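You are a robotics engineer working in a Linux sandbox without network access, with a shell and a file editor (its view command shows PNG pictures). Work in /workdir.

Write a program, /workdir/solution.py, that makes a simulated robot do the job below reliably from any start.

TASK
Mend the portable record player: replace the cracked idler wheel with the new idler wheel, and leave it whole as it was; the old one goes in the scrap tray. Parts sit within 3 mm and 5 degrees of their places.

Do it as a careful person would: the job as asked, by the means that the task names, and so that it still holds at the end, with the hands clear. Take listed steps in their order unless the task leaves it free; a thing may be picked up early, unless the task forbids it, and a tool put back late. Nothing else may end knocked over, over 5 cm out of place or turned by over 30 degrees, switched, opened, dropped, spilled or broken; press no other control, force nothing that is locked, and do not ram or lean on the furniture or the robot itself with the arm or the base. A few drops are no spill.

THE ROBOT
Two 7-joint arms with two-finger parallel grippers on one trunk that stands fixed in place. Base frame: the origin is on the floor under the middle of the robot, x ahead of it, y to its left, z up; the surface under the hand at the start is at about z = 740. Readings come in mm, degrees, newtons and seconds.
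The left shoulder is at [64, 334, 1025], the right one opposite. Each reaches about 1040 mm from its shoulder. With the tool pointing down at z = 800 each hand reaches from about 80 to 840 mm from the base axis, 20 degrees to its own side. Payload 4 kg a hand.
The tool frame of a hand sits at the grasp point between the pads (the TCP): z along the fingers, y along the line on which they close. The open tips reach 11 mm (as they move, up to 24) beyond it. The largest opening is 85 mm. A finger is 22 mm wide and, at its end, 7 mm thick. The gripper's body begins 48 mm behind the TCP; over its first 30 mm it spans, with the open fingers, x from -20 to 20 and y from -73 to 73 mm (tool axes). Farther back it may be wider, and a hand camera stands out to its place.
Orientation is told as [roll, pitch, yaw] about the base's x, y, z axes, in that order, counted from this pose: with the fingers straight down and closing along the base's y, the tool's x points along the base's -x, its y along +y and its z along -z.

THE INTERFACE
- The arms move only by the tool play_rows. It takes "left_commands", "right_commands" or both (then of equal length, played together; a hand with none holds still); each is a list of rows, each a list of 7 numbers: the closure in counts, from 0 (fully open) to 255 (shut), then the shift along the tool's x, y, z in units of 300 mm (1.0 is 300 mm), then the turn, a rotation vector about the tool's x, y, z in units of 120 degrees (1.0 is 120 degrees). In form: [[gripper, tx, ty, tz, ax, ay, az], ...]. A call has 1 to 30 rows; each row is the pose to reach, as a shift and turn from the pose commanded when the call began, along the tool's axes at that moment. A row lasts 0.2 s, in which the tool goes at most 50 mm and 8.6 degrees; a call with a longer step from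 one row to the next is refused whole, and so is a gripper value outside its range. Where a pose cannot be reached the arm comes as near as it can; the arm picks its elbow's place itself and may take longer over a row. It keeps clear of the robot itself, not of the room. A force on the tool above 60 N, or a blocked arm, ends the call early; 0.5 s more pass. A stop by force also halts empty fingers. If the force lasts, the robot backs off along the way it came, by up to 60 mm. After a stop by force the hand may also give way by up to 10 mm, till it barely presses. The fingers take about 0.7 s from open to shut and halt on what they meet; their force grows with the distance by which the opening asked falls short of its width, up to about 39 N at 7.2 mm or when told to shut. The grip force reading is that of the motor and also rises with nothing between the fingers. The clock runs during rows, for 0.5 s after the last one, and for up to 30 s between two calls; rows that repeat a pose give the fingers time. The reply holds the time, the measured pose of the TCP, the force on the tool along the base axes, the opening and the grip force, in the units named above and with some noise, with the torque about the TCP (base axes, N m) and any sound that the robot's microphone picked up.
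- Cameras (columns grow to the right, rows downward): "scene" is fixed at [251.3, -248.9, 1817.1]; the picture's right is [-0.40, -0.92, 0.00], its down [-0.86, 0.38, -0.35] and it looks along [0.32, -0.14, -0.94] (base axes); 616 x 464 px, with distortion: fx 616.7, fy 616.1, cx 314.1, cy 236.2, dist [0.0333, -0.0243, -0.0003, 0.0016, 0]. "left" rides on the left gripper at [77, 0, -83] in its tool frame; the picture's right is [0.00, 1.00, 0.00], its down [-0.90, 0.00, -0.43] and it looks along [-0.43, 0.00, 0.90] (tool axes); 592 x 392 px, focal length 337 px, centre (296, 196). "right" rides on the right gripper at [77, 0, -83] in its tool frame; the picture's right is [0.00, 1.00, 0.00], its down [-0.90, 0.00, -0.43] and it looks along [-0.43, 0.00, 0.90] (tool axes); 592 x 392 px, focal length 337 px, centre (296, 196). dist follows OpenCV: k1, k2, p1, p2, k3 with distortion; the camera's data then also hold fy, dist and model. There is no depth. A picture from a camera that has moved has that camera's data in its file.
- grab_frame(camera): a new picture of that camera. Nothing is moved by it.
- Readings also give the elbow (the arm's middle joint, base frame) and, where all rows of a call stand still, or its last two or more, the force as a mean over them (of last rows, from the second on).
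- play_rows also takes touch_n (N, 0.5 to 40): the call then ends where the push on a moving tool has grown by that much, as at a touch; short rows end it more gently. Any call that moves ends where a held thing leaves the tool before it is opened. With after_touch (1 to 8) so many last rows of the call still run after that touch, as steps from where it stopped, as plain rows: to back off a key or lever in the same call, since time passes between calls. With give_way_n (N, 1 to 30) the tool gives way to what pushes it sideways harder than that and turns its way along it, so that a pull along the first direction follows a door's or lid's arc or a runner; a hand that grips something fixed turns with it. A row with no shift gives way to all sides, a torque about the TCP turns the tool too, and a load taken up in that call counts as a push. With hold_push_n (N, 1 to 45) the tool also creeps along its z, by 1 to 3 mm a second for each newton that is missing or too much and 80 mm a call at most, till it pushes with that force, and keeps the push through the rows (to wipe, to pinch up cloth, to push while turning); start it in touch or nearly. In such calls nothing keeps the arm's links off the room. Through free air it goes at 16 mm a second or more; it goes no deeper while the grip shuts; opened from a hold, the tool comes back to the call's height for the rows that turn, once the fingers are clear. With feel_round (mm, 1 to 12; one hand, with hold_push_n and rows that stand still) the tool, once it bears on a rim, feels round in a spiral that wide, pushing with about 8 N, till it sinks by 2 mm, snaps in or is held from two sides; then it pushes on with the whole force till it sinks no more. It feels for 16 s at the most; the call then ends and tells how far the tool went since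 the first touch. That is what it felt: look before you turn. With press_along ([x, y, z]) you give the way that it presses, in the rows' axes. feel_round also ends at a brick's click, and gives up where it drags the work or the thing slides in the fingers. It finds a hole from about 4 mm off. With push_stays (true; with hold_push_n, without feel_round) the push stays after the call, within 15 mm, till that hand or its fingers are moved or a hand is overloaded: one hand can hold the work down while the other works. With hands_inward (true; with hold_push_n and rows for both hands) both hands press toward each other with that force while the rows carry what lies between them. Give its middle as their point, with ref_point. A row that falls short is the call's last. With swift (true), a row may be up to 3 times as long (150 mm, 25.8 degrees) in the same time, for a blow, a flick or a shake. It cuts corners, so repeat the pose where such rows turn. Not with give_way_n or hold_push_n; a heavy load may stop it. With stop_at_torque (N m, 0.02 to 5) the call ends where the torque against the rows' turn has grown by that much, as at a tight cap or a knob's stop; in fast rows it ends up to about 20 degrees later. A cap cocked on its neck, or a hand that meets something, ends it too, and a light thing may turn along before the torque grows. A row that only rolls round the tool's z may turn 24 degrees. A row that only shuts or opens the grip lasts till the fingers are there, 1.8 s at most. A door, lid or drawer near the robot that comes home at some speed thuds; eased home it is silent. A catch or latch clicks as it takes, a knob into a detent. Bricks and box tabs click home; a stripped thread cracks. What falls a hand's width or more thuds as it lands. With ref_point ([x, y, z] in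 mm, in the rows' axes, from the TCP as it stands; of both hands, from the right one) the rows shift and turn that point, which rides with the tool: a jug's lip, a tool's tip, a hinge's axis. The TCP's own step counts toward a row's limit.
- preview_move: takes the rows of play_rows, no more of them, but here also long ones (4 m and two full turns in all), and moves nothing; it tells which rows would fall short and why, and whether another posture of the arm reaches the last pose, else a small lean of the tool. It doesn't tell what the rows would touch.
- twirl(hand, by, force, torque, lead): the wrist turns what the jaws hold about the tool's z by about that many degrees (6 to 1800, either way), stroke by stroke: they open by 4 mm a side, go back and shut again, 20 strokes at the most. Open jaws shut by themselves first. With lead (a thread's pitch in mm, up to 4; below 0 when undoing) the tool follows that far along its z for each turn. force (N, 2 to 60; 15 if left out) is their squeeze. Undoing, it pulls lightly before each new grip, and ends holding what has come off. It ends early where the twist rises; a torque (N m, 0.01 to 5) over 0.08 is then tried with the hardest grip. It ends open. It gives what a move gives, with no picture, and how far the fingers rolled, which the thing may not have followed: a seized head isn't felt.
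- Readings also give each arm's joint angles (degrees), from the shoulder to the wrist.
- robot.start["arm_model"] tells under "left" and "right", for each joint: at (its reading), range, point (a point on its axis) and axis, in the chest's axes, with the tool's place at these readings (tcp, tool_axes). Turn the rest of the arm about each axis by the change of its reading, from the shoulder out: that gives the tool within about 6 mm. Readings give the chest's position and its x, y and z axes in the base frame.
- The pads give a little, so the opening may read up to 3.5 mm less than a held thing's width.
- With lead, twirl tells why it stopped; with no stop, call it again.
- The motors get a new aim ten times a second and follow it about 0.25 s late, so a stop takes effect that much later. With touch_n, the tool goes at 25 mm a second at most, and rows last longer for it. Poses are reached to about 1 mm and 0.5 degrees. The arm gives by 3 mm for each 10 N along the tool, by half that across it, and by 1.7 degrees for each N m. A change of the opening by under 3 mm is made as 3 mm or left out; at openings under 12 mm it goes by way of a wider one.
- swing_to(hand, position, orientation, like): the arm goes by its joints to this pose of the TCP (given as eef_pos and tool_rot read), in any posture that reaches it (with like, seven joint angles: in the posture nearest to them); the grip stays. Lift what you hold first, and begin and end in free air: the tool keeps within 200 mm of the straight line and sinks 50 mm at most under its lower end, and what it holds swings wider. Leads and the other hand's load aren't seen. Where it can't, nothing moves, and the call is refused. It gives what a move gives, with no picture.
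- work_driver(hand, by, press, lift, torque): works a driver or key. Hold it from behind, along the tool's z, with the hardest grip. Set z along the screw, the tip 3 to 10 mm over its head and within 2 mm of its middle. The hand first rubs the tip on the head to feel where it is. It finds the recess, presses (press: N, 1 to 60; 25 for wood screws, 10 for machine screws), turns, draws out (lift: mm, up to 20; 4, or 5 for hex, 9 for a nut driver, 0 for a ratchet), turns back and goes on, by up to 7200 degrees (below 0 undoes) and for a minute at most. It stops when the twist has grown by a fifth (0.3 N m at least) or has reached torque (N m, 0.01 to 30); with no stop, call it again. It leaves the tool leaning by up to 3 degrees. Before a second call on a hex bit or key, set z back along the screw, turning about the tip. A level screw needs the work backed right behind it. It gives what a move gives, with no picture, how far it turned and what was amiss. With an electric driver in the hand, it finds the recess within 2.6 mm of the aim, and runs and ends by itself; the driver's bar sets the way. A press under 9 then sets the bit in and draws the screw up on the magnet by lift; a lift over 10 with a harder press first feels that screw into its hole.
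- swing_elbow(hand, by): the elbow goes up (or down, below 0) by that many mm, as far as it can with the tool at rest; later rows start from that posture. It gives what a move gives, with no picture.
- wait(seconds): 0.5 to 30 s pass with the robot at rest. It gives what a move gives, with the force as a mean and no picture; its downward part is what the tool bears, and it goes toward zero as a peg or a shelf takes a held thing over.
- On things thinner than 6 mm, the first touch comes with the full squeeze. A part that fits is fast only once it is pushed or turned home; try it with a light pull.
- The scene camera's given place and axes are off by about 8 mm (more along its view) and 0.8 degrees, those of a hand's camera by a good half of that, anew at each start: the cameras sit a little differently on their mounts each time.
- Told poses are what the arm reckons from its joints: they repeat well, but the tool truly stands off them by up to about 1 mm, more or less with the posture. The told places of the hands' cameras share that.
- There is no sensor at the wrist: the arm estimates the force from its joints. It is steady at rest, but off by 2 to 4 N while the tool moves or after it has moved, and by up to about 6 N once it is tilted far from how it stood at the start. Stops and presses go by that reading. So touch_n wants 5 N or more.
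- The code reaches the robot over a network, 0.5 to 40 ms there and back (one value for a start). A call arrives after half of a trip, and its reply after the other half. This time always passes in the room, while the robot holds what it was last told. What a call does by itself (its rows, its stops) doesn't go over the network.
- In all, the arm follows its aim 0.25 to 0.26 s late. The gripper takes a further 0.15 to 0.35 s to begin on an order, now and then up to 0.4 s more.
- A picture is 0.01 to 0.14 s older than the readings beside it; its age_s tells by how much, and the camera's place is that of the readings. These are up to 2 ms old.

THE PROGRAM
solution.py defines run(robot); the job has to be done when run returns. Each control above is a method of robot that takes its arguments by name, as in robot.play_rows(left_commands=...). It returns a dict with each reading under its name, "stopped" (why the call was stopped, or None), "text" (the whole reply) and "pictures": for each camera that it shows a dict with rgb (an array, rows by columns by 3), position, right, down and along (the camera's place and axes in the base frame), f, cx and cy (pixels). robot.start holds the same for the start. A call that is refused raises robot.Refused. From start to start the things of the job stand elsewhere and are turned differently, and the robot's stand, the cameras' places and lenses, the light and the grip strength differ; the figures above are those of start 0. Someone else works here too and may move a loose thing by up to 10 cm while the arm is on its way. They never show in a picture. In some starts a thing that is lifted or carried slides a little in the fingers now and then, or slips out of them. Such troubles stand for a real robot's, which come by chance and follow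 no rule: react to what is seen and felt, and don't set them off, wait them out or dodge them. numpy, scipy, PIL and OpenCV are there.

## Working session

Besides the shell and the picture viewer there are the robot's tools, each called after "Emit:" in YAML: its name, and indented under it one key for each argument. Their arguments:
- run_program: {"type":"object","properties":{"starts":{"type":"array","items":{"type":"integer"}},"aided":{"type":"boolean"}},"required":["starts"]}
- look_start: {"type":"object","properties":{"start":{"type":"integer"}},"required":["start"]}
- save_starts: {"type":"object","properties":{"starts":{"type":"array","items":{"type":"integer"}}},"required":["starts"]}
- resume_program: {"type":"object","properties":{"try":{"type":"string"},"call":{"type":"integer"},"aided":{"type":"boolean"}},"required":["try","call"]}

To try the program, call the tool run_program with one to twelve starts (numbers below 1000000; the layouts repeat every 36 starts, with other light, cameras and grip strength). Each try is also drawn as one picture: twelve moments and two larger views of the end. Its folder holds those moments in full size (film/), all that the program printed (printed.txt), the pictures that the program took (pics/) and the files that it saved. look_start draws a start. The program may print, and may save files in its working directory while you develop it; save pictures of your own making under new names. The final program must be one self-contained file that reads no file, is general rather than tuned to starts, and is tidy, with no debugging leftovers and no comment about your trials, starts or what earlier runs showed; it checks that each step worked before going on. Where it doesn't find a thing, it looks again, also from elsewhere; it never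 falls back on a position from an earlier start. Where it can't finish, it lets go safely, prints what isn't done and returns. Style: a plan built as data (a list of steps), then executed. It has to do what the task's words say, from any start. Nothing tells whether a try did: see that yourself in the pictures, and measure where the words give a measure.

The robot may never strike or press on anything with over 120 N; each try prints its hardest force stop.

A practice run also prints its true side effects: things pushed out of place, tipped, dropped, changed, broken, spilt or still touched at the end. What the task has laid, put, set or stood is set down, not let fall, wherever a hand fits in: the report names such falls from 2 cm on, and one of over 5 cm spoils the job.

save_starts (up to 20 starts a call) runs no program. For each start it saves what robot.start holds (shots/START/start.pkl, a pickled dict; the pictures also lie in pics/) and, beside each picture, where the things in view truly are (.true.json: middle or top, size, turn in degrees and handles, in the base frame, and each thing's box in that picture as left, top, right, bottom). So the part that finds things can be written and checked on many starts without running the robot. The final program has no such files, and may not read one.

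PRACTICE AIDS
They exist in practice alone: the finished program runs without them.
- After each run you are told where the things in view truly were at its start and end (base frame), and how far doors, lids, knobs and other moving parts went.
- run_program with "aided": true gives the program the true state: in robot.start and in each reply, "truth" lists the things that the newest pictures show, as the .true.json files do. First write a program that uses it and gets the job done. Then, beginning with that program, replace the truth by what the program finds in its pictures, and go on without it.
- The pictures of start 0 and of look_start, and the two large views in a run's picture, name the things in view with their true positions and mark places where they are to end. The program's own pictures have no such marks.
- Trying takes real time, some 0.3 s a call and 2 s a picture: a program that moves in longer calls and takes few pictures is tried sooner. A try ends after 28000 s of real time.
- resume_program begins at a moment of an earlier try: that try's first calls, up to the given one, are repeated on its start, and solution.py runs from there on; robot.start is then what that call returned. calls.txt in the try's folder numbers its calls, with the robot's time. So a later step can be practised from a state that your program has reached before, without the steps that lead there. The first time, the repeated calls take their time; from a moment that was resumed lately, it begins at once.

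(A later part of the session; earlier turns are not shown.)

View /tmp/b.png

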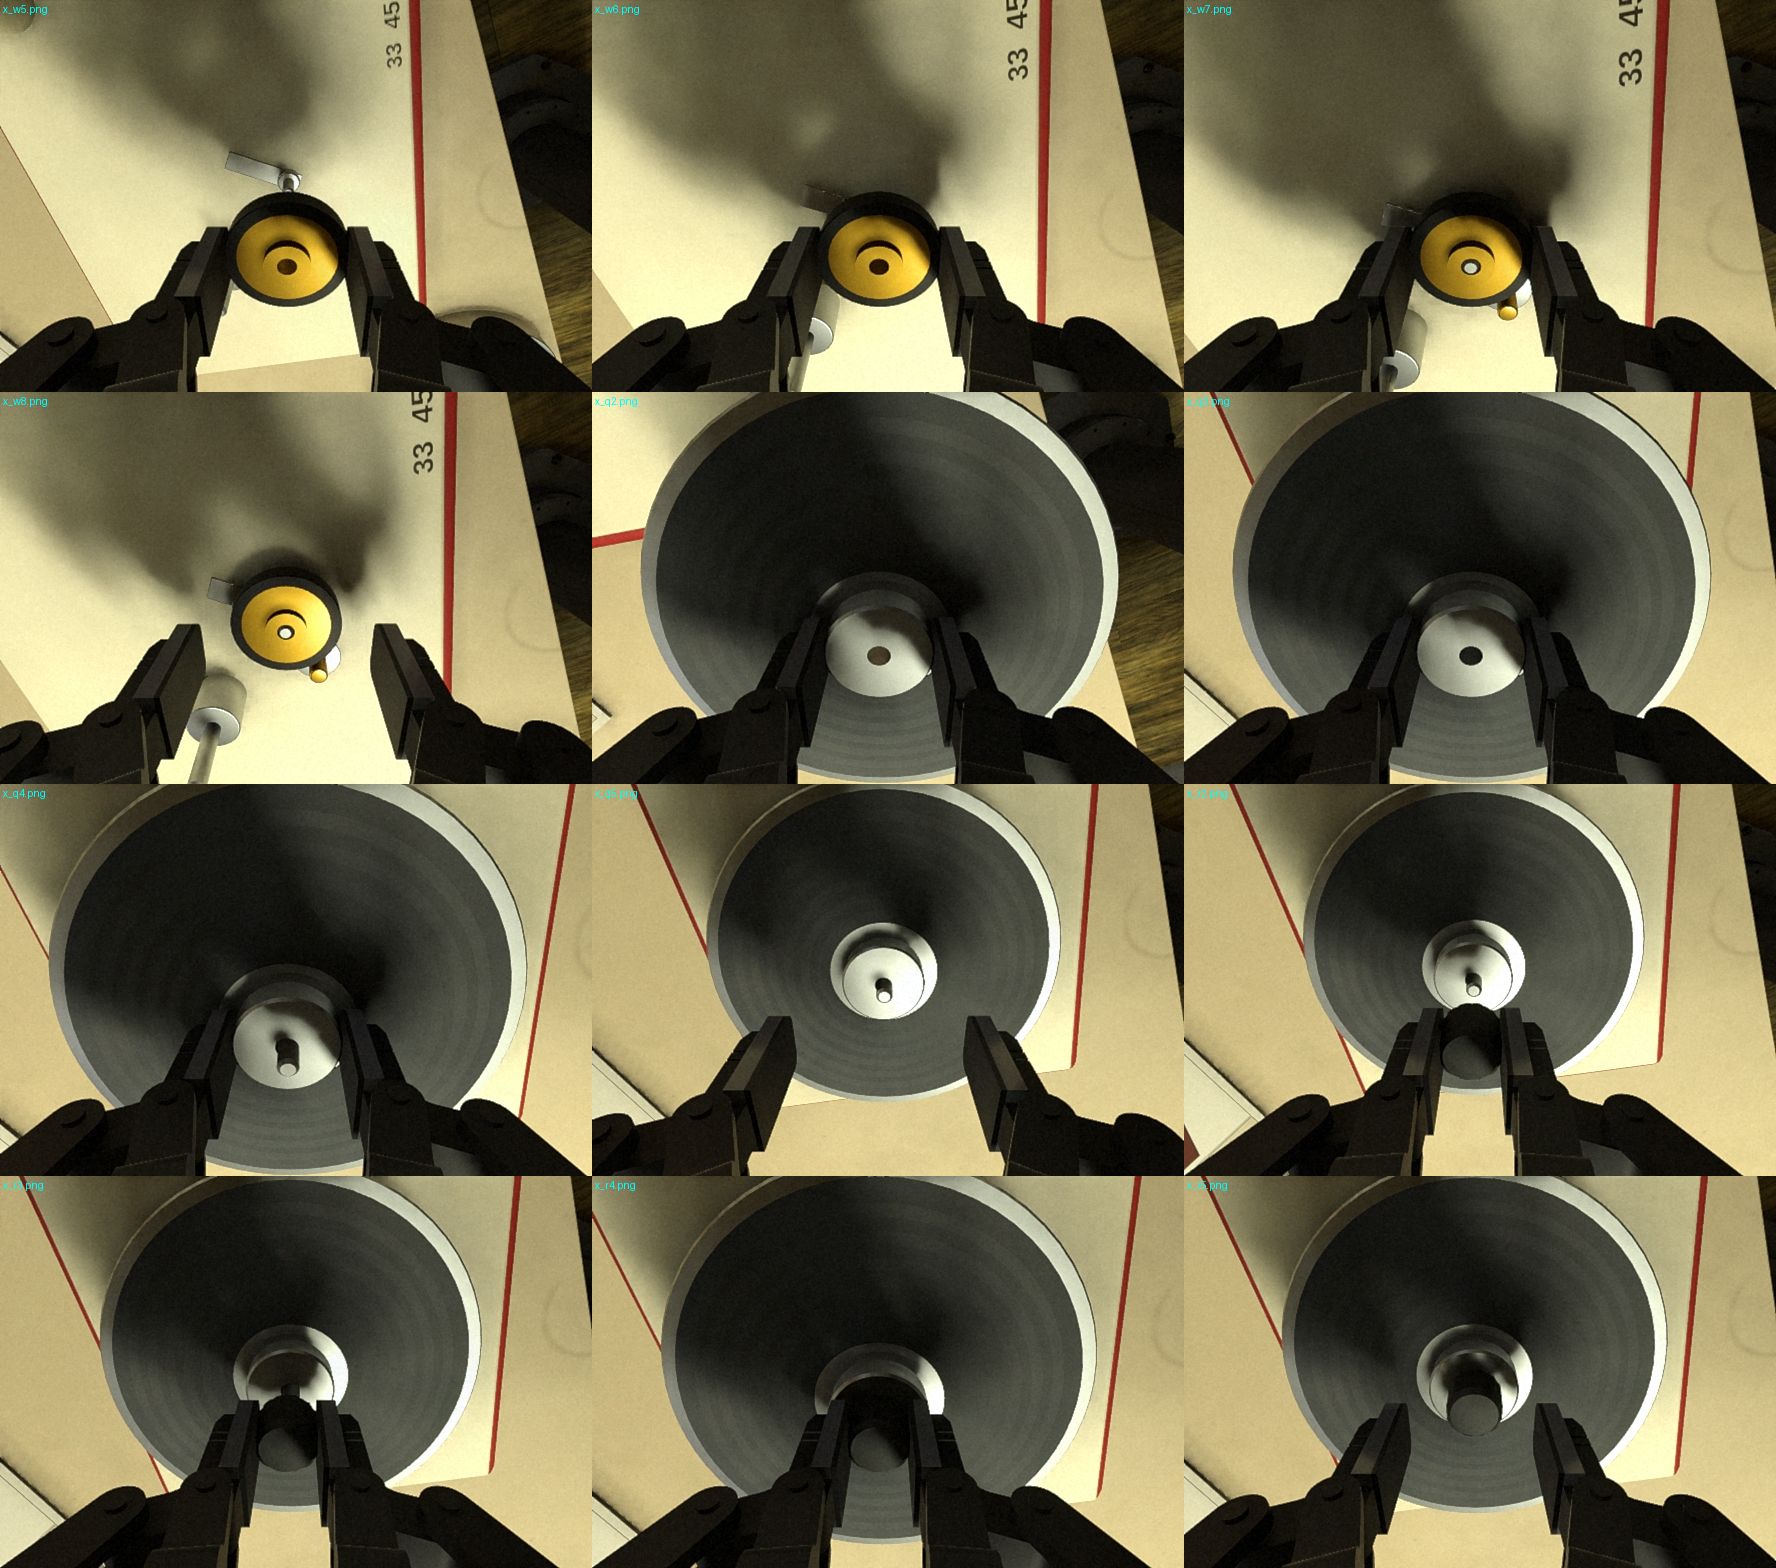

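Emit:
run_program:
  starts: [1,2,3,5,9,16]
  aided: true

```text
start 1: the program ran to its end; ended at 228 s after 219 calls; force stops 0; side effects: none; picture: runs/006_start1/film.png
truly, at the start (base frame, mm): portable record player middle [559.0, -484.0, 801.0], turned -118.0 degrees; new idler wheel middle [634.0, -217.0, 746.0], turned 16.0 degrees; silver platter middle [582.0, -451.0, 835.0], turned -118.0 degrees; spindle cap middle [582.0, -451.0, 861.0], turned -118.0 degrees; idler scrap top [618.0, -836.0, 744.0], turned -60.0 degrees; spares carton middle [915.0, -20.0, 795.0], turned -86.0 degrees
truly, at the end (base frame, mm): portable record player middle [559.0, -484.0, 801.0], turned -118.0 degrees; new idler wheel middle [528.0, -467.0, 825.0], turned 8.0 degrees; silver platter middle [581.0, -451.0, 835.0], turned -118.0 degrees; spindle cap middle [570.0, -137.0, 748.0], turned -119.0 degrees; cracked idler wheel middle [621.0, -840.0, 750.0], turned -28.0 degrees; idler scrap top [618.0, -836.0, 744.0], turned -60.0 degrees; leaflet middle [890.0, -436.0, 873.0], turned -96.0 degrees
0.0, 0.1, 52.1] F [1.2, -0.9, -0.9] T [0.31, 0.43, -0.09] w 37.3 36.3 stop  []
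ins t 186.8 [581.8, -451.0, 865.6] [-0.1, 0.1, 52.0] F [0.2, -0.9, 2.7] T [0.29, 0.5, 0.01] w 37.3 37.1 stop  []
ins t 187.9 [581.8, -451.0, 865.5] [-0.2, 0.0, 52.0] F [-0.2, -1.3, 6.2] T [0.29, 0.46, 0.02] w 37.3 36.3 stop  []
ins t 189.1 [581.8, -451.1, 865.5] [-0.2, -0.1, 52.0] F [-2.9, 0.1, 13.6] T [0.32, 0.47, 0.07] w 37.3 36.2 stop  []
   truth silver platter [582.0, -451.0, 835.0] 0
   truth silver platter [581.0, -451.0, 835.0] 0
grip t 199.8 [583.7, -87.3, 767.1] [0.1, -0.1, 51.6] F [1.9, 0.0, 1.8] T [0.07, 0.47, 0.15] w 0.0 29.7 stop  []
   truth spindle cap [570.0, -137.0, 748.0] 0
ins t 207.8 [581.6, -451.1, 895.3] [0.1, -0.1, 51.9] F [0.8, -0.7, 0.7] T [0.27, 0.41, 0.05] w 0.0 30.6 stop  []
ins t 208.7 [581.6, -451.2, 893.3] [0.1, -0.1, 51.9] F [1.8, -1.2, 0.0] T [0.14, 0.48, 0.13] w 0.0 29.8 stop  []
ins t 209.7 [581.6, -451.1, 891.2] [0.1, -0.1, 51.9] F [2.1, 0.0, 1.5] T [0.1, 0.41, 0.06] w 0.0 30.0 stop  []
ins t 210.6 [581.3, -451.4, 889.3] [0.1, -0.1, 51.9] F [1.0, -0.5, 0.8] T [0.25, 0.38, 0.19] w 0.0 29.7 stop  []
ins t 211.5 [581.4, -451.5, 889.0] [0.1, -0.2, 51.9] F [1.1, -0.5, 2.4] T [0.18, 0.4, 0.13] w 0.0 26.6 stop  []
ins t 212.5 [581.3, -451.5, 889.0] [-0.1, -0.2, 51.9] F [0.7, -1.1, 6.1] T [0.19, 0.41, 0.12] w 0.0 27.1 stop  []
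ins t 213.4 [581.4, -451.5, 888.9] [0.0, -0.3, 51.9] F [-1.2, 0.2, 9.9] T [0.22, 0.44, 0.12] w 0.0 26.9 stop  []
ins t 214.5 [581.3, -451.5, 888.9] [0.0, -0.3, 51.9] F [-2.2, 0.6, 13.2] T [0.23, 0.47, 0.11] w 0.0 26.7 stop  []
ins t 215.7 [581.3, -451.5, 888.9] [0.0, -0.4, 51.9] F [-3.1, 0.8, 16.6] T [0.24, 0.51, 0.11] w 0.0 26.7 stop  []
ins t 216.6 [581.3, -451.5, 888.9] [-0.1, -0.2, 51.9] F [-4.1, 1.4, 20.1] T [0.29, 0.52, 0.12] w 0.0 27.4 stop  []
ins t 217.5 [581.3, -451.5, 888.9] [-0.2, -0.2, 51.9] F [-5.1, 1.7, 23.6] T [0.29, 0.54, 0.13] w 0.0 26.8 stop  []
ins t 218.5 [581.3, -451.4, 888.9] [-0.3, -0.3, 51.9] F [-5.1, 0.9, 26.5] T [0.27, 0.54, 0.14] w 0.0 26.4 stop  []
ins t 219.6 [581.2, -451.4, 888.9] [-0.3, -0.3, 51.9] F [-6.2, 1.2, 29.9] T [0.29, 0.55, 0.13] w 0.0 26.5 stop  []
ins t 220.7 [581.2, -451.5, 888.9] [-0.4, -0.4, 51.9] F [-7.1, 1.5, 33.3] T [0.3, 0.57, 0.15] w 0.0 27.3 stop  []
ins t 221.7 [581.2, -451.5, 888.9] [-0.3, -0.4, 51.9] F [-9.1, 2.9, 37.1] T [0.32, 0.6, 0.13] w 0.0 26.6 stop  []
ins t 222.8 [581.2, -451.5, 888.8] [-0.3, -0.5, 51.9] F [-10.0, 3.1, 40.4] T [0.34, 0.62, 0.13] w 0.0 27.0 stop  []

start 2: the program ran to its end; ended at 229 s after 216 calls; force stops 0; side effects: none; picture: runs/006_start2/film.png
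truly, at the start (base frame, mm): portable record player middle [570.0, -453.0, 801.0], turned -105.0 degrees; new idler wheel middle [679.0, -187.0, 746.0], turned -116.0 degrees; silver platter middle [586.0, -416.0, 835.0], turned -105.0 degrees; spindle cap middle [586.0, -416.0, 861.0], turned -105.0 degrees; idler scrap top [573.0, -797.0, 744.0], turned -104.0 degrees
truly, at the end (base frame, mm): portable record player middle [570.0, -453.0, 801.0], turned -105.0 degrees; new idler wheel middle [537.0, -443.0, 825.0], turned -126.0 degrees; silver platter middle [586.0, -416.0, 835.0], turned -106.0 degrees; spindle cap middle [586.0, -416.0, 861.0], turned -106.0 degrees; cracked idler wheel middle [577.0, -801.0, 750.0], turned -32.0 degrees; idler scrap top [573.0, -797.0, 744.0], turned -104.0 degrees; leaflet middle [901.0, -453.0, 873.0], turned -90.0 degrees
 0.15, -0.04] w 37.4 36.4 stop  []
ins t 188.4 [585.9, -416.7, 863.5] [0.1, 0.2, 65.0] F [-0.7, 1.1, 0.8] T [-0.19, 0.04, 0.01] w 37.4 36.6 stop  []
ins t 189.3 [585.9, -416.7, 863.5] [0.1, 0.2, 65.0] F [-1.3, 1.0, 5.8] T [-0.16, 0.13, -0.02] w 37.4 36.0 stop  []
   truth silver platter [586.0, -416.0, 835.0] 0
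grip t 203.2 [630.2, -55.4, 767.0] [0.2, 0.0, 64.8] F [-0.7, -0.3, -0.8] T [0.01, -0.22, -0.19] w 21.7 37.7 stop  []
   truth spindle cap [630.0, -57.0, 897.0] 0
   truth spindle cap [587.0, -416.0, 896.0] 0
   truth spindle cap [585.0, -416.0, 879.0] 0
ins t 211.0 [585.4, -416.4, 894.8] [-0.3, 0.0, 65.2] F [-2.7, -1.0, 0.6] T [0.16, -0.43, -0.07] w 21.7 36.7 stop  []
ins t 211.9 [585.5, -416.5, 893.0] [-0.3, 0.0, 65.2] F [-2.5, -2.3, 0.4] T [0.3, -0.42, -0.18] w 21.7 37.0 stop  []
ins t 212.8 [585.6, -416.6, 891.2] [-0.3, 0.0, 65.2] F [-3.3, -2.1, -0.1] T [0.32, -0.59, -0.11] w 21.7 36.9 stop  []
ins t 213.8 [585.7, -416.5, 890.0] [-0.3, 0.0, 65.2] F [-2.7, -1.9, 0.2] T [0.26, -0.51, -0.11] w 21.7 36.5 stop  []
ins t 214.7 [585.6, -416.2, 888.4] [-0.3, 0.0, 65.3] F [-1.5, -0.5, 0.8] T [0.09, -0.39, -0.01] w 21.7 36.8 stop  []
ins t 215.6 [585.6, -415.7, 885.8] [-0.3, 0.0, 65.2] F [-2.3, -0.7, 0.3] T [0.04, -0.59, 0.0] w 21.7 36.4 stop  []
ins t 216.5 [585.8, -415.8, 883.3] [-0.3, 0.0, 65.2] F [-3.2, -1.4, -1.0] T [0.1, -0.75, -0.04] w 21.7 37.4 stop  []
ins t 217.4 [585.7, -415.5, 881.4] [-0.4, 0.0, 65.3] F [-1.2, -1.3, -2.6] T [0.22, -0.66, -0.09] w 21.7 36.8 stop  []
ins t 218.4 [585.9, -415.8, 880.7] [-0.3, 0.0, 65.2] F [-1.9, -0.7, 0.0] T [0.09, -0.5, -0.09] w 21.7 36.9 stop  []
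ins t 219.3 [586.0, -415.9, 880.7] [-0.3, -0.1, 65.2] F [-2.6, -0.6, 2.4] T [0.11, -0.48, -0.09] w 21.7 36.7 stop  []
ins t 220.2 [586.0, -415.9, 880.6] [-0.5, -0.1, 65.2] F [-2.0, -0.3, 5.5] T [0.1, -0.48, -0.09] w 21.7 36.7 stop  []
ins t 221.1 [586.0, -415.9, 880.6] [-0.6, -0.2, 65.2] F [-2.8, -0.1, 8.8] T [0.11, -0.44, -0.1] w 21.7 36.8 stop  []
ins t 222.1 [586.1, -415.8, 880.5] [-0.6, -0.2, 65.2] F [-4.0, 0.1, 12.1] T [0.13, -0.46, -0.08] w 21.7 36.6 stop  []
ins t 223.0 [586.0, -415.4, 879.7] [-0.5, -0.2, 65.3] F [-4.0, 1.2, 14.1] T [0.06, -0.27, -0.04] w 21.7 36.7 stop  ['heard: snap']
ins t 224.1 [586.0, -415.4, 879.7] [-0.5, -0.2, 65.3] F [-4.8, 2.0, 17.6] T [0.1, -0.22, -0.04] w 21.7 36.5 stop  []
ins t 225.2 [586.0, -415.4, 879.6] [-0.6, -0.3, 65.3] F [-6.0, 2.4, 20.9] T [0.08, -0.23, -0.04] w 21.7 37.3 stop  []
   truth spindle cap [586.0, -416.0, 861.0] 0

start 3: the program ran to its end; ended at 233 s after 222 calls; force stops 0; side effects: none; picture: runs/006_start3/film.png
truly, at the start (base frame, mm): portable record player middle [627.0, -427.0, 801.0], turned -120.0 degrees; new idler wheel middle [672.0, -118.0, 746.0], turned 19.0 degrees; silver platter middle [651.0, -394.0, 835.0], turned -120.0 degrees; spindle cap middle [651.0, -394.0, 861.0], turned -120.0 degrees; idler scrap top [616.0, -761.0, 744.0], turned -100.0 degrees
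truly, at the end (base frame, mm): portable record player middle [627.0, -427.0, 801.0], turned -120.0 degrees; new idler wheel middle [596.0, -409.0, 825.0], turned 8.0 degrees; silver platter middle [652.0, -394.0, 835.0], turned -119.0 degrees; spindle cap middle [651.0, -394.0, 861.0], turned -126.0 degrees; cracked idler wheel middle [623.0, -766.0, 750.0], turned -24.0 degrees; idler scrap top [616.0, -761.0, 744.0], turned -100.0 degrees; leaflet middle [912.0, -485.0, 873.0], turned -90.0 degrees; scrap tray middle [616.0, -761.0, 755.0], turned -100.0 degrees
, 0.15, -0.1] w 37.2 41.0 stop  []
ins t 192.9 [651.5, -394.2, 863.6] [0.0, 0.3, 50.1] F [-0.5, 2.1, 1.0] T [-0.25, 0.19, -0.07] w 37.2 41.3 stop  []
ins t 193.8 [651.5, -394.2, 863.6] [0.0, 0.3, 50.1] F [-2.1, 2.8, 7.3] T [-0.22, 0.3, -0.11] w 37.2 40.7 stop  []
   truth silver platter [652.0, -394.0, 835.0] 0
grip t 206.9 [621.2, 13.4, 767.6] [-0.1, 0.1, 50.1] F [0.4, 0.7, 2.8] T [-0.05, 0.34, -0.19] w 21.6 40.8 stop  []
   truth spindle cap [621.0, 12.0, 895.0] 0
   truth spindle cap [651.0, -394.0, 896.0] 0
   truth spindle cap [652.0, -394.0, 879.0] 1
ins t 215.0 [651.6, -394.4, 895.6] [-0.1, -0.3, 49.6] F [-0.9, 0.6, -2.2] T [0.01, -0.11, -0.02] w 21.6 40.9 stop  []
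ins t 215.9 [651.8, -394.2, 893.5] [-0.1, -0.3, 49.6] F [-0.8, 0.3, -2.0] T [0.22, 0.07, -0.12] w 21.6 40.9 stop  []
ins t 216.9 [651.7, -394.2, 891.3] [-0.1, -0.3, 49.6] F [-1.0, -0.9, -2.2] T [0.35, 0.11, -0.26] w 21.6 41.1 stop  []
ins t 217.8 [651.7, -394.6, 889.2] [-0.1, -0.3, 49.6] F [-0.8, -1.1, -0.9] T [0.34, -0.01, -0.13] w 21.6 40.7 stop  []
ins t 218.7 [651.4, -394.6, 888.8] [0.0, -0.3, 49.6] F [-1.9, -1.1, 1.8] T [0.35, 0.05, -0.13] w 21.6 40.8 stop  []
ins t 219.9 [651.0, -394.4, 885.4] [0.0, -0.3, 49.6] F [-0.6, -1.9, -0.6] T [0.36, -0.22, -0.02] w 21.6 40.7 stop  []
ins t 221.0 [650.6, -394.4, 883.5] [-0.1, -0.3, 49.6] F [-1.2, -1.7, -1.7] T [0.29, -0.11, 0.1] w 21.6 40.9 stop  []
ins t 221.9 [651.2, -394.4, 881.5] [-0.1, -0.3, 49.6] F [-1.9, -0.1, -1.1] T [0.17, -0.15, -0.17] w 21.6 40.8 stop  []
ins t 222.9 [651.2, -394.4, 881.4] [-0.1, -0.3, 49.6] F [-2.5, 0.1, 1.9] T [0.15, -0.11, -0.17] w 21.6 40.6 stop  []
ins t 223.8 [651.1, -394.4, 881.3] [-0.1, -0.3, 49.6] F [-3.6, 0.1, 4.8] T [0.18, -0.08, -0.17] w 21.6 41.1 stop  []
ins t 224.8 [651.1, -394.4, 881.3] [-0.1, -0.4, 49.6] F [-4.6, 0.4, 7.9] T [0.17, -0.05, -0.17] w 21.6 40.9 stop  []
ins t 225.7 [651.1, -394.4, 881.2] [-0.2, -0.4, 49.6] F [-5.7, 0.6, 10.7] T [0.17, -0.04, -0.17] w 21.6 40.6 stop  []
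ins t 226.6 [650.6, -394.3, 880.1] [-0.1, -0.4, 49.7] F [-6.2, 1.5, 12.1] T [0.04, 0.17, -0.19] w 21.6 40.9 stop  ['heard: snap']
ins t 227.6 [650.6, -394.3, 880.1] [0.0, -0.4, 49.6] F [-8.3, 1.5, 15.7] T [0.08, 0.22, -0.17] w 21.6 40.7 stop  []
ins t 228.7 [650.6, -394.3, 880.1] [-0.1, -0.5, 49.7] F [-9.5, 1.8, 18.7] T [0.05, 0.24, -0.17] w 21.6 40.6 stop  []
ins t 229.6 [650.8, -394.2, 879.6] [-0.1, -0.5, 49.7] F [-9.8, 1.8, 19.5] T [0.08, 0.24, -0.14] w 21.6 40.2 stop  []
   truth spindle cap [651.0, -394.0, 861.0] 0

start 5: the program ran to its end; ended at 235 s after 219 calls; force stops 0; side effects: none; picture: runs/006_start5/film.png
truly, at the start (base frame, mm): portable record player middle [619.0, -524.0, 801.0], turned -48.0 degrees; new idler wheel middle [670.0, -122.0, 746.0], turned -86.0 degrees; silver platter middle [595.0, -491.0, 835.0], turned -48.0 degrees; spindle cap middle [595.0, -491.0, 861.0], turned -48.0 degrees; idler scrap top [672.0, -855.0, 744.0], turned -102.0 degrees
truly, at the end (base frame, mm): portable record player middle [618.0, -524.0, 801.0], turned -48.0 degrees; new idler wheel middle [593.0, -548.0, 825.0], turned -97.0 degrees; silver platter middle [595.0, -491.0, 835.0], turned -44.0 degrees; spindle cap middle [595.0, -491.0, 861.0], turned -50.0 degrees; cracked idler wheel middle [678.0, -860.0, 750.0], turned -28.0 degrees; idler scrap top [672.0, -855.0, 744.0], turned -102.0 degrees; leaflet middle [953.0, -417.0, 873.0], turned -89.0 degrees; scrap tray middle [672.0, -855.0, 755.0], turned -102.0 degrees
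01] w 36.7 38.6 stop  []
ins t 195.0 [595.4, -491.0, 864.2] [0.1, -0.2, 121.9] F [-2.5, -0.3, 1.8] T [0.09, -0.15, -0.05] w 36.7 38.5 stop  []
ins t 196.0 [595.4, -491.0, 864.2] [0.1, -0.2, 121.8] F [-3.9, 0.2, 6.3] T [0.1, -0.22, -0.06] w 36.7 39.0 stop  []
   truth silver platter [595.0, -491.0, 835.0] 0
grip t 209.4 [621.2, 7.7, 767.0] [0.4, 0.1, 121.9] F [-0.7, 0.1, 0.5] T [-0.16, -0.14, 0.0] w 21.6 38.9 stop  []
   truth spindle cap [620.0, 8.0, 897.0] 0
   truth spindle cap [598.0, -489.0, 894.0] 0
   truth spindle cap [595.0, -490.0, 879.0] 0
ins t 217.1 [594.5, -492.5, 895.1] [-0.1, -0.1, 121.9] F [0.4, -0.4, 1.0] T [0.02, 0.17, -0.04] w 21.6 38.8 stop  []
ins t 218.0 [595.0, -492.2, 892.5] [-0.1, -0.2, 121.9] F [0.2, -0.9, 0.7] T [0.04, 0.1, -0.05] w 21.6 38.6 stop  []
ins t 218.9 [594.9, -492.4, 890.1] [-0.1, -0.2, 121.9] F [1.0, -0.8, 0.6] T [0.01, 0.22, -0.03] w 21.6 38.4 stop  []
ins t 219.9 [594.3, -492.2, 888.2] [-0.1, -0.2, 121.8] F [0.0, -0.1, 0.4] T [-0.09, 0.12, -0.11] w 21.6 38.7 stop  []
ins t 220.8 [595.0, -492.1, 886.4] [-0.1, -0.1, 121.9] F [0.4, -0.5, 0.9] T [-0.03, 0.03, -0.09] w 21.6 39.0 stop  []
ins t 221.7 [594.8, -492.0, 884.6] [-0.1, -0.2, 121.9] F [-0.3, -0.6, 1.5] T [0.06, -0.01, -0.09] w 21.6 38.9 stop  []
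ins t 222.6 [595.0, -492.1, 882.6] [-0.1, -0.2, 121.9] F [-0.4, -0.2, 1.3] T [-0.01, -0.02, -0.11] w 21.6 38.2 stop  []
ins t 223.6 [594.9, -492.0, 881.2] [-0.1, -0.1, 121.9] F [0.2, -0.6, 1.0] T [0.04, 0.09, -0.12] w 21.6 38.9 stop  []
ins t 224.5 [595.1, -492.0, 880.4] [-0.2, -0.1, 121.9] F [-1.1, 0.3, 3.6] T [-0.08, -0.02, -0.14] w 21.6 39.3 stop  []
ins t 225.4 [595.4, -492.1, 880.3] [-0.2, -0.1, 121.9] F [-1.1, 0.3, 5.6] T [-0.07, 0.06, -0.12] w 21.6 39.1 stop  []
ins t 226.3 [595.3, -492.2, 880.3] [-0.4, 0.1, 121.9] F [-0.3, 0.3, 8.2] T [-0.11, 0.05, -0.13] w 21.6 38.4 stop  []
ins t 227.2 [595.6, -492.2, 880.2] [-0.4, 0.1, 121.9] F [-1.9, 0.8, 13.0] T [-0.07, 0.06, -0.13] w 21.6 38.6 stop  []
ins t 228.2 [595.6, -492.2, 880.2] [-0.4, 0.1, 121.9] F [-2.4, 1.0, 14.6] T [-0.05, 0.09, -0.14] w 21.6 38.7 stop  []
ins t 229.1 [595.6, -492.1, 880.1] [-0.5, 0.1, 121.9] F [-3.6, 1.4, 17.7] T [-0.06, 0.1, -0.15] w 21.6 38.9 stop  []
ins t 230.0 [595.7, -492.2, 880.2] [-0.5, 0.2, 121.9] F [-4.3, 1.7, 20.7] T [-0.05, 0.18, -0.11] w 21.6 39.4 stop  []
ins t 230.9 [595.3, -492.2, 878.7] [-0.4, 0.2, 122.0] F [-5.2, 1.6, 23.3] T [-0.01, 0.17, -0.04] w 21.6 38.8 stop  ['heard: snap']
   truth spindle cap [595.0, -491.0, 861.0] 0

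start 9: the program ran to its end; ended at 226 s after 216 calls; force stops 0; side effects: none; picture: runs/006_start9/film.png
truly, at the start (base frame, mm): portable record player middle [559.0, -557.0, 801.0], turned -65.0 degrees; new idler wheel middle [661.0, -201.0, 746.0], turned -123.0 degrees; silver platter middle [547.0, -519.0, 835.0], turned -65.0 degrees; spindle cap middle [547.0, -519.0, 861.0], turned -65.0 degrees; idler scrap top [564.0, -825.0, 744.0], turned -87.0 degrees
truly, at the end (base frame, mm): portable record player middle [560.0, -557.0, 801.0], turned -65.0 degrees; new idler wheel middle [528.0, -572.0, 825.0], turned -134.0 degrees; silver platter middle [548.0, -519.0, 835.0], turned -64.0 degrees; spindle cap middle [547.0, -519.0, 861.0], turned -66.0 degrees; cracked idler wheel middle [570.0, -829.0, 750.0], turned -33.0 degrees; idler scrap top [564.0, -825.0, 744.0], turned -87.0 degrees; leaflet middle [856.0, -518.0, 873.0], turned -91.0 degrees; scrap tray middle [564.0, -825.0, 755.0], turned -87.0 degrees
0.0, -2.2] T [0.19, 0.0, 0.16] w 37.1 37.8 stop  []
ins t 186.2 [546.7, -518.8, 863.3] [0.1, 0.0, 104.9] F [-0.1, -0.5, 2.3] T [0.1, 0.22, 0.09] w 37.1 37.3 stop  []
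ins t 187.1 [546.7, -518.8, 863.3] [0.1, 0.0, 105.0] F [-1.5, 0.9, 8.4] T [0.22, 0.17, 0.05] w 37.1 37.3 stop  []
   truth silver platter [548.0, -519.0, 835.0] 0
grip t 198.5 [611.9, -69.0, 766.8] [0.0, -0.3, 105.1] F [2.6, 1.3, 0.1] T [-0.06, 0.59, 0.24] w 21.7 37.8 stop  []
   truth spindle cap [613.0, -69.0, 897.0] 0
   truth spindle cap [548.0, -518.0, 897.0] 1
   truth spindle cap [548.0, -521.0, 878.0] 1
ins t 206.8 [547.6, -519.8, 895.0] [-0.4, 0.0, 105.0] F [-0.7, 1.2, 1.5] T [-0.04, -0.08, 0.23] w 21.7 38.1 stop  []
ins t 207.7 [547.5, -519.9, 892.9] [-0.4, 0.0, 105.0] F [-0.7, 1.0, 2.5] T [0.05, -0.19, 0.21] w 21.7 38.0 stop  []
ins t 208.6 [547.5, -520.0, 890.5] [-0.4, 0.0, 105.0] F [-0.6, 1.3, 1.7] T [-0.14, -0.16, 0.23] w 21.7 37.7 stop  []
ins t 209.6 [547.6, -519.8, 889.7] [-0.5, 0.1, 105.0] F [0.6, 0.9, 4.6] T [-0.16, -0.1, 0.24] w 21.7 37.8 stop  []
ins t 210.5 [546.6, -518.8, 888.4] [-0.3, -0.1, 105.0] F [-2.7, 2.4, 6.0] T [0.0, 0.01, 0.25] w 21.7 38.0 stop  []
ins t 211.4 [546.5, -518.7, 888.2] [-0.2, -0.1, 105.0] F [-3.4, 2.6, 7.6] T [0.0, 0.04, 0.25] w 21.7 38.5 stop  []
ins t 212.5 [546.1, -518.6, 886.6] [-0.2, -0.1, 105.0] F [-2.0, 1.7, 3.0] T [0.09, -0.01, 0.23] w 21.7 37.9 stop  []
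ins t 213.7 [546.4, -518.6, 880.7] [-0.1, -0.2, 105.0] F [-2.6, 1.0, 2.4] T [0.35, 0.12, 0.23] w 21.7 37.5 stop  []
ins t 214.8 [546.3, -518.6, 880.6] [-0.2, -0.2, 105.0] F [-3.8, 1.4, 6.2] T [0.38, 0.14, 0.21] w 21.7 37.8 stop  []
ins t 215.7 [546.3, -518.6, 880.6] [-0.2, -0.2, 105.0] F [-4.7, 1.6, 9.6] T [0.4, 0.14, 0.21] w 21.7 38.1 stop  []
ins t 216.6 [546.3, -518.6, 880.5] [-0.2, -0.2, 105.0] F [-5.8, 2.2, 12.8] T [0.39, 0.16, 0.2] w 21.7 37.7 stop  []
ins t 217.6 [546.3, -518.6, 880.4] [-0.3, -0.2, 105.0] F [-6.5, 2.6, 16.3] T [0.38, 0.24, 0.22] w 21.7 37.7 stop  []
ins t 218.5 [546.3, -518.6, 880.4] [-0.3, -0.1, 105.0] F [-7.6, 2.9, 19.5] T [0.4, 0.22, 0.21] w 21.7 37.9 stop  []
ins t 219.4 [546.3, -518.6, 880.3] [-0.4, -0.1, 105.0] F [-8.2, 3.1, 21.1] T [0.41, 0.22, 0.21] w 21.7 37.5 stop  []
ins t 220.3 [545.8, -518.3, 879.2] [-0.3, -0.1, 105.0] F [-8.8, 3.6, 24.9] T [0.45, 0.36, 0.21] w 21.7 37.9 stop  ['heard: snap']
ins t 221.3 [545.8, -518.3, 879.1] [-0.4, -0.1, 105.0] F [-10.2, 4.2, 28.3] T [0.42, 0.36, 0.19] w 21.7 37.7 stop  []
   truth spindle cap [547.0, -519.0, 861.0] 0

start 16: the program ran to its end; ended at 222 s after 219 calls; force stops 0; side effects: none; picture: runs/006_start16/film.png
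truly, at the start (base frame, mm): portable record player middle [615.0, -445.0, 801.0], turned -91.0 degrees; new idler wheel middle [579.0, -176.0, 746.0], turned 121.0 degrees; silver platter middle [621.0, -405.0, 835.0], turned -91.0 degrees; spindle cap middle [621.0, -405.0, 861.0], turned -91.0 degrees; idler scrap top [601.0, -715.0, 744.0], turned -88.0 degrees; scrap tray middle [601.0, -715.0, 755.0], turned -88.0 degrees
truly, at the end (base frame, mm): portable record player middle [615.0, -445.0, 801.0], turned -91.0 degrees; new idler wheel middle [581.0, -444.0, 825.0], turned 111.0 degrees; silver platter middle [622.0, -405.0, 835.0], turned -91.0 degrees; spindle cap middle [621.0, -405.0, 861.0], turned -93.0 degrees; cracked idler wheel middle [608.0, -719.0, 750.0], turned -25.0 degrees; idler scrap top [601.0, -715.0, 744.0], turned -88.0 degrees; leaflet middle [880.0, -343.0, 873.0], turned -92.0 degrees; scrap tray middle [601.0, -715.0, 755.0], turned -88.0 degrees
3.2, 2.3, 3.0] T [-0.22, -0.07, 0.02] w 37.3 37.1 stop  []
ins t 184.1 [621.4, -405.2, 864.2] [-0.1, 0.1, 79.0] F [-4.5, 2.8, 7.8] T [-0.25, 0.03, -0.01] w 37.3 36.3 stop  []
   truth silver platter [622.0, -405.0, 835.0] 0
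   truth silver platter [622.0, -406.0, 835.0] 0
grip t 195.4 [529.3, -46.6, 766.9] [-0.2, 0.0, 78.9] F [0.2, 1.8, 0.9] T [-0.25, 0.11, -0.11] w 21.6 36.8 stop  []
   truth spindle cap [529.0, -46.0, 897.0] 0
   truth spindle cap [621.0, -404.0, 897.0] 0
   truth spindle cap [621.0, -404.0, 878.0] 0
ins t 203.7 [621.0, -405.0, 894.6] [0.0, -0.2, 79.0] F [-2.3, 0.2, 2.8] T [-0.02, -0.25, -0.03] w 21.6 36.5 stop  []
ins t 204.6 [621.0, -405.1, 892.4] [0.0, -0.2, 79.0] F [-1.6, 0.9, 1.5] T [-0.14, -0.21, 0.0] w 21.6 36.8 stop  []
ins t 205.6 [621.4, -404.4, 890.2] [0.1, -0.2, 79.0] F [-0.5, 0.3, 1.0] T [-0.04, 0.05, 0.02] w 21.6 37.0 stop  []
ins t 206.7 [621.7, -404.5, 889.5] [0.0, -0.2, 79.0] F [-1.8, 0.5, 0.7] T [-0.07, -0.06, 0.04] w 21.6 37.3 stop  []
ins t 207.6 [621.2, -405.2, 888.2] [0.1, -0.1, 79.0] F [-2.5, -0.9, 5.8] T [-0.03, 0.05, 0.04] w 21.6 37.1 stop  []
ins t 208.5 [620.8, -405.3, 884.6] [0.1, -0.1, 79.0] F [-0.4, -0.8, 3.3] T [-0.18, 0.31, 0.01] w 21.6 36.8 stop  []
ins t 209.5 [620.9, -405.1, 883.1] [0.1, -0.1, 79.0] F [-1.9, -1.5, 4.0] T [-0.16, 0.29, 0.04] w 21.6 36.9 stop  []
ins t 210.4 [620.9, -405.2, 881.7] [0.1, -0.1, 79.0] F [-2.6, -1.4, 3.1] T [-0.19, 0.21, 0.05] w 21.6 36.9 stop  []
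ins t 211.3 [620.9, -405.1, 880.6] [0.0, -0.1, 79.0] F [-3.0, -0.6, 4.9] T [-0.25, 0.19, 0.04] w 21.6 37.3 stop  []
ins t 212.2 [620.9, -405.2, 880.5] [0.0, -0.1, 79.0] F [-4.2, -0.3, 8.4] T [-0.25, 0.22, 0.04] w 21.6 36.8 stop  []
ins t 213.2 [621.0, -405.3, 880.5] [-0.1, -0.1, 79.0] F [-5.2, -0.2, 11.4] T [-0.24, 0.25, 0.04] w 21.6 36.8 stop  []
ins t 214.1 [621.0, -405.3, 880.4] [-0.2, -0.1, 79.0] F [-4.9, -0.6, 14.2] T [-0.25, 0.27, 0.03] w 21.6 37.1 stop  []
ins t 215.0 [621.0, -405.3, 880.4] [-0.2, -0.1, 79.0] F [-5.5, -0.5, 15.8] T [-0.25, 0.29, 0.04] w 21.6 36.8 stop  []
ins t 215.9 [620.9, -405.3, 880.3] [-0.3, -0.1, 79.0] F [-6.5, -0.3, 18.9] T [-0.24, 0.32, 0.04] w 21.6 37.0 stop  []
ins t 216.9 [620.9, -405.3, 880.3] [-0.3, -0.1, 79.0] F [-7.6, -0.1, 22.1] T [-0.24, 0.33, 0.03] w 21.6 37.4 stop  []
ins t 217.8 [620.8, -405.6, 879.1] [-0.3, -0.2, 79.0] F [-8.6, -0.3, 22.6] T [-0.17, 0.43, 0.14] w 21.6 36.7 stop  ['heard: snap']
   truth silver platter [622.0, -405.0, 835.0] 0
   truth spindle cap [621.0, -405.0, 861.0] 0
```

```bash
cd /workdir; for s in 1 2 3 5 9 16; do echo == $s; grep -E "^(grip|capdown|pldown|tray down)|heard|reach" runs/006_start$s/printed.txt | awk '{print $1,$4,$5,$6,"F",$11,$12,$13,"w",$19,$20,$NF}' | tr '\n' ';' | sed 's/;/\n/g' | cut -c1-120 | paste - - ; done
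python3 - <<'E'
import cv2,numpy as np
def crop(f,x,y,r,s):
    im=cv2.imread(f)[y-r:y+r,x-r:x+r]; im=(255*(im/255.)**.6).astype('u1'); return cv2.resize(im,None,fx=s,fy=s,interpolation=cv2.INTER_CUBIC)
d='runs/005_start0/'; e='runs/004_start0/';g='runs/003_start0/'
a=[crop(d+'x_w7.png',288,250,75,4),crop(d+'x_o4.png',288,255,75,4),crop(d+'x_p2.png',280,235,75,4),crop(e+'x_g.png',290,225,75,4),crop(g+'x_f.png',288,220,75,4),crop(g+'x_c.png',290,235,75,4)]
cv2.imwrite('/tmp/a.png',np.vstack([np.hstack(a[:3]),np.hstack(a[3:])]))
E
```

```text
== 1
grip [582.1, -450.7, 879.3] F [3.0, -1.4, -0.1] w 21.6 36.4 []	pull [582.1, -450.2, 904.4] F [0.8, -1.1, -0.7] w 21.6 37.2 pop']
capdown [583.9, -85.9, 767.0] F [1.6, -0.1, 1.5] w 21.6 36.6 []	grip [582.4, -450.5, 865.7] F [0.5, -0.7, 3.9] w 37.3 36.8 []
pldown [509.3, -177.8, 787.2] F [1.2, -1.5, -2.4] w 37.3 37.3 []	grip [528.2, -467.1, 842.2] F [0.5, -0.5, 1.5] w 43.2 36.5 []
tray 110.7 [618.1, -835.5, F F [0.1, -0.8, w w 42.9 []	grip [634.5, -217.2, 764.8] F [1.5, -0.9, 3.6] w 42.9 36.4 []
grip [508.6, -178.2, 787.4] F [0.3, -0.1, 5.0] w 37.3 36.4 []	grip [583.7, -87.3, 767.1] F [1.9, 0.0, 1.8] w 0.0 29.7 []
== 2
grip [585.8, -416.0, 879.9] F [-0.8, -0.2, 1.0] w 21.7 37.2 []	pull [585.8, -416.5, 904.7] F [-1.3, -0.3, 0.3] w 21.7 36.7 pop']
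capdown [629.3, -55.8, 767.3] F [-1.8, 1.9, 0.4] w 21.7 36.9 []	grip [586.3, -416.1, 864.0] F [-1.1, 1.1, -0.7] w 37.4 37.1 []
pldown [554.2, -147.4, 786.0] F [0.7, 0.1, -3.8] w 37.4 36.3 []	grip [536.9, -444.3, 841.6] F [1.3, 0.3, -1.2] w 43.0 36.3 []
tray 111.6 [572.6, -797.1, F F [-0.4, 0.6, w w 43.0 []	grip [678.7, -186.9, 763.7] F [0.3, 1.5, -0.6] w 43.0 36.0 []
grip [553.7, -147.5, 785.4] F [-1.2, -0.1, 0.7] w 37.4 36.5 []	grip [630.2, -55.4, 767.0] F [-0.7, -0.3, -0.8] w 21.7 37.7 []
ins [586.0, -415.4, 879.7] F [-4.0, 1.2, 14.1] w 21.7 36.7 snap']	
== 3
grip [651.3, -394.0, 880.3] F [1.6, -3.2, -0.4] w 21.6 40.7 []	pull [650.6, -393.9, 904.9] F [1.6, 0.2, -1.0] w 21.6 40.8 pop']
capdown [622.6, 12.5, 767.5] F [-0.8, -0.9, -0.4] w 21.6 40.9 []	grip [651.0, -393.6, 863.0] F [-0.2, -0.6, 0.0] w 37.2 40.1 []
pldown [548.0, -79.4, 785.1] F [-1.2, -0.5, -1.7] w 37.2 40.6 []	grip [595.8, -409.4, 841.7] F [-0.9, -0.3, 0.9] w 43.2 40.4 []
tray 112.4 [615.9, -761.0, F F [1.7, -1.1, w w 42.8 []	grip [672.8, -118.4, 763.8] F [-0.6, -0.5, -1.0] w 43.2 40.0 []
grip [546.8, -79.6, 785.6] F [-0.5, -1.5, -0.3] w 37.2 40.5 []	grip [621.2, 13.4, 767.6] F [0.4, 0.7, 2.8] w 21.6 40.8 []
ins [650.6, -394.3, 880.1] F [-6.2, 1.5, 12.1] w 21.6 40.9 snap']	
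== 5
grip [595.4, -491.5, 880.4] F [-2.5, -1.1, -0.1] w 21.6 38.8 []	pull [595.7, -491.6, 905.3] F [-0.6, -1.3, 1.2] w 21.6 39.1 pop']
capdown [620.6, 7.7, 767.8] F [0.0, -0.8, 0.4] w 21.6 38.9 []	grip [594.4, -491.8, 864.1] F [-0.4, -0.3, -0.4] w 37.2 38.6 []
pldown [545.1, -81.0, 786.3] F [-1.3, 0.3, -0.8] w 37.2 38.6 []	grip [591.8, -547.8, 841.6] F [0.1, -1.4, 0.6] w 43.1 38.2 []
tray 115.4 [672.7, -855.6, F F [1.5, 0.1, w w 43.1 []	grip [669.2, -121.8, 764.0] F [-0.2, 0.6, -0.2] w 43.6 38.4 []
grip [545.4, -81.5, 786.0] F [-0.2, 0.6, 1.3] w 37.2 38.4 []	grip [621.2, 7.7, 767.0] F [-0.7, 0.1, 0.5] w 21.6 38.9 []
ins [595.3, -492.2, 878.7] F [-5.2, 1.6, 23.3] w 21.6 38.8 snap']	
== 9
grip [545.9, -519.4, 879.9] F [0.0, 0.2, 2.5] w 21.7 38.3 []	pull [547.0, -518.2, 904.6] F [2.3, 0.6, 0.9] w 21.7 38.1 pop']
capdown [611.5, -70.1, 767.2] F [0.0, 1.1, 2.3] w 21.7 37.9 []	grip [546.4, -519.1, 863.8] F [-0.2, -0.2, -0.1] w 37.1 37.5 []
pldown [536.6, -160.7, 785.9] F [-0.2, 1.2, 0.7] w 37.1 37.9 []	grip [527.6, -571.9, 841.8] F [-1.9, -1.0, -0.3] w 43.0 37.7 []
tray 108.9 [564.2, -824.1, F F [1.5, -0.8, w w 43.0 []	grip [661.1, -200.8, 763.3] F [0.5, 1.4, 1.3] w 44.1 37.8 []
grip [536.6, -160.3, 785.5] F [0.5, 0.4, 0.0] w 37.1 37.5 []	grip [611.9, -69.0, 766.8] F [2.6, 1.3, 0.1] w 21.7 37.8 []
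ins [545.8, -518.3, 879.2] F [-8.8, 3.6, 24.9] w 21.7 37.9 snap']	
== 16
grip [620.5, -405.2, 880.5] F [-3.2, -0.2, 3.1] w 21.6 36.4 []	pull [621.4, -406.0, 905.7] F [-2.5, 1.5, 0.0] w 21.6 37.0 pop']
capdown [528.4, -46.0, 767.9] F [-3.0, -0.2, -0.1] w 21.6 36.6 []	grip [620.3, -404.8, 864.2] F [-1.1, 1.1, 1.0] w 37.3 36.9 []
pldown [455.0, -135.8, 786.3] F [-0.9, -1.6, 1.2] w 37.3 36.8 []	grip [579.3, -444.3, 841.5] F [0.9, 0.1, -0.5] w 43.2 37.2 []
tray 107.4 [600.9, -714.9, F F [-2.4, 0.5, w w 43.2 []	grip [579.1, -176.1, 764.1] F [-2.6, 0.6, 0.7] w 43.9 36.6 []
grip [454.5, -135.3, 786.5] F [-0.7, 0.3, 1.2] w 37.3 37.0 []	grip [529.3, -46.6, 766.9] F [0.2, 1.8, 0.9] w 21.6 36.8 []
ins [620.8, -405.6, 879.1] F [-8.6, -0.3, 22.6] w 21.6 36.7 snap']	
```

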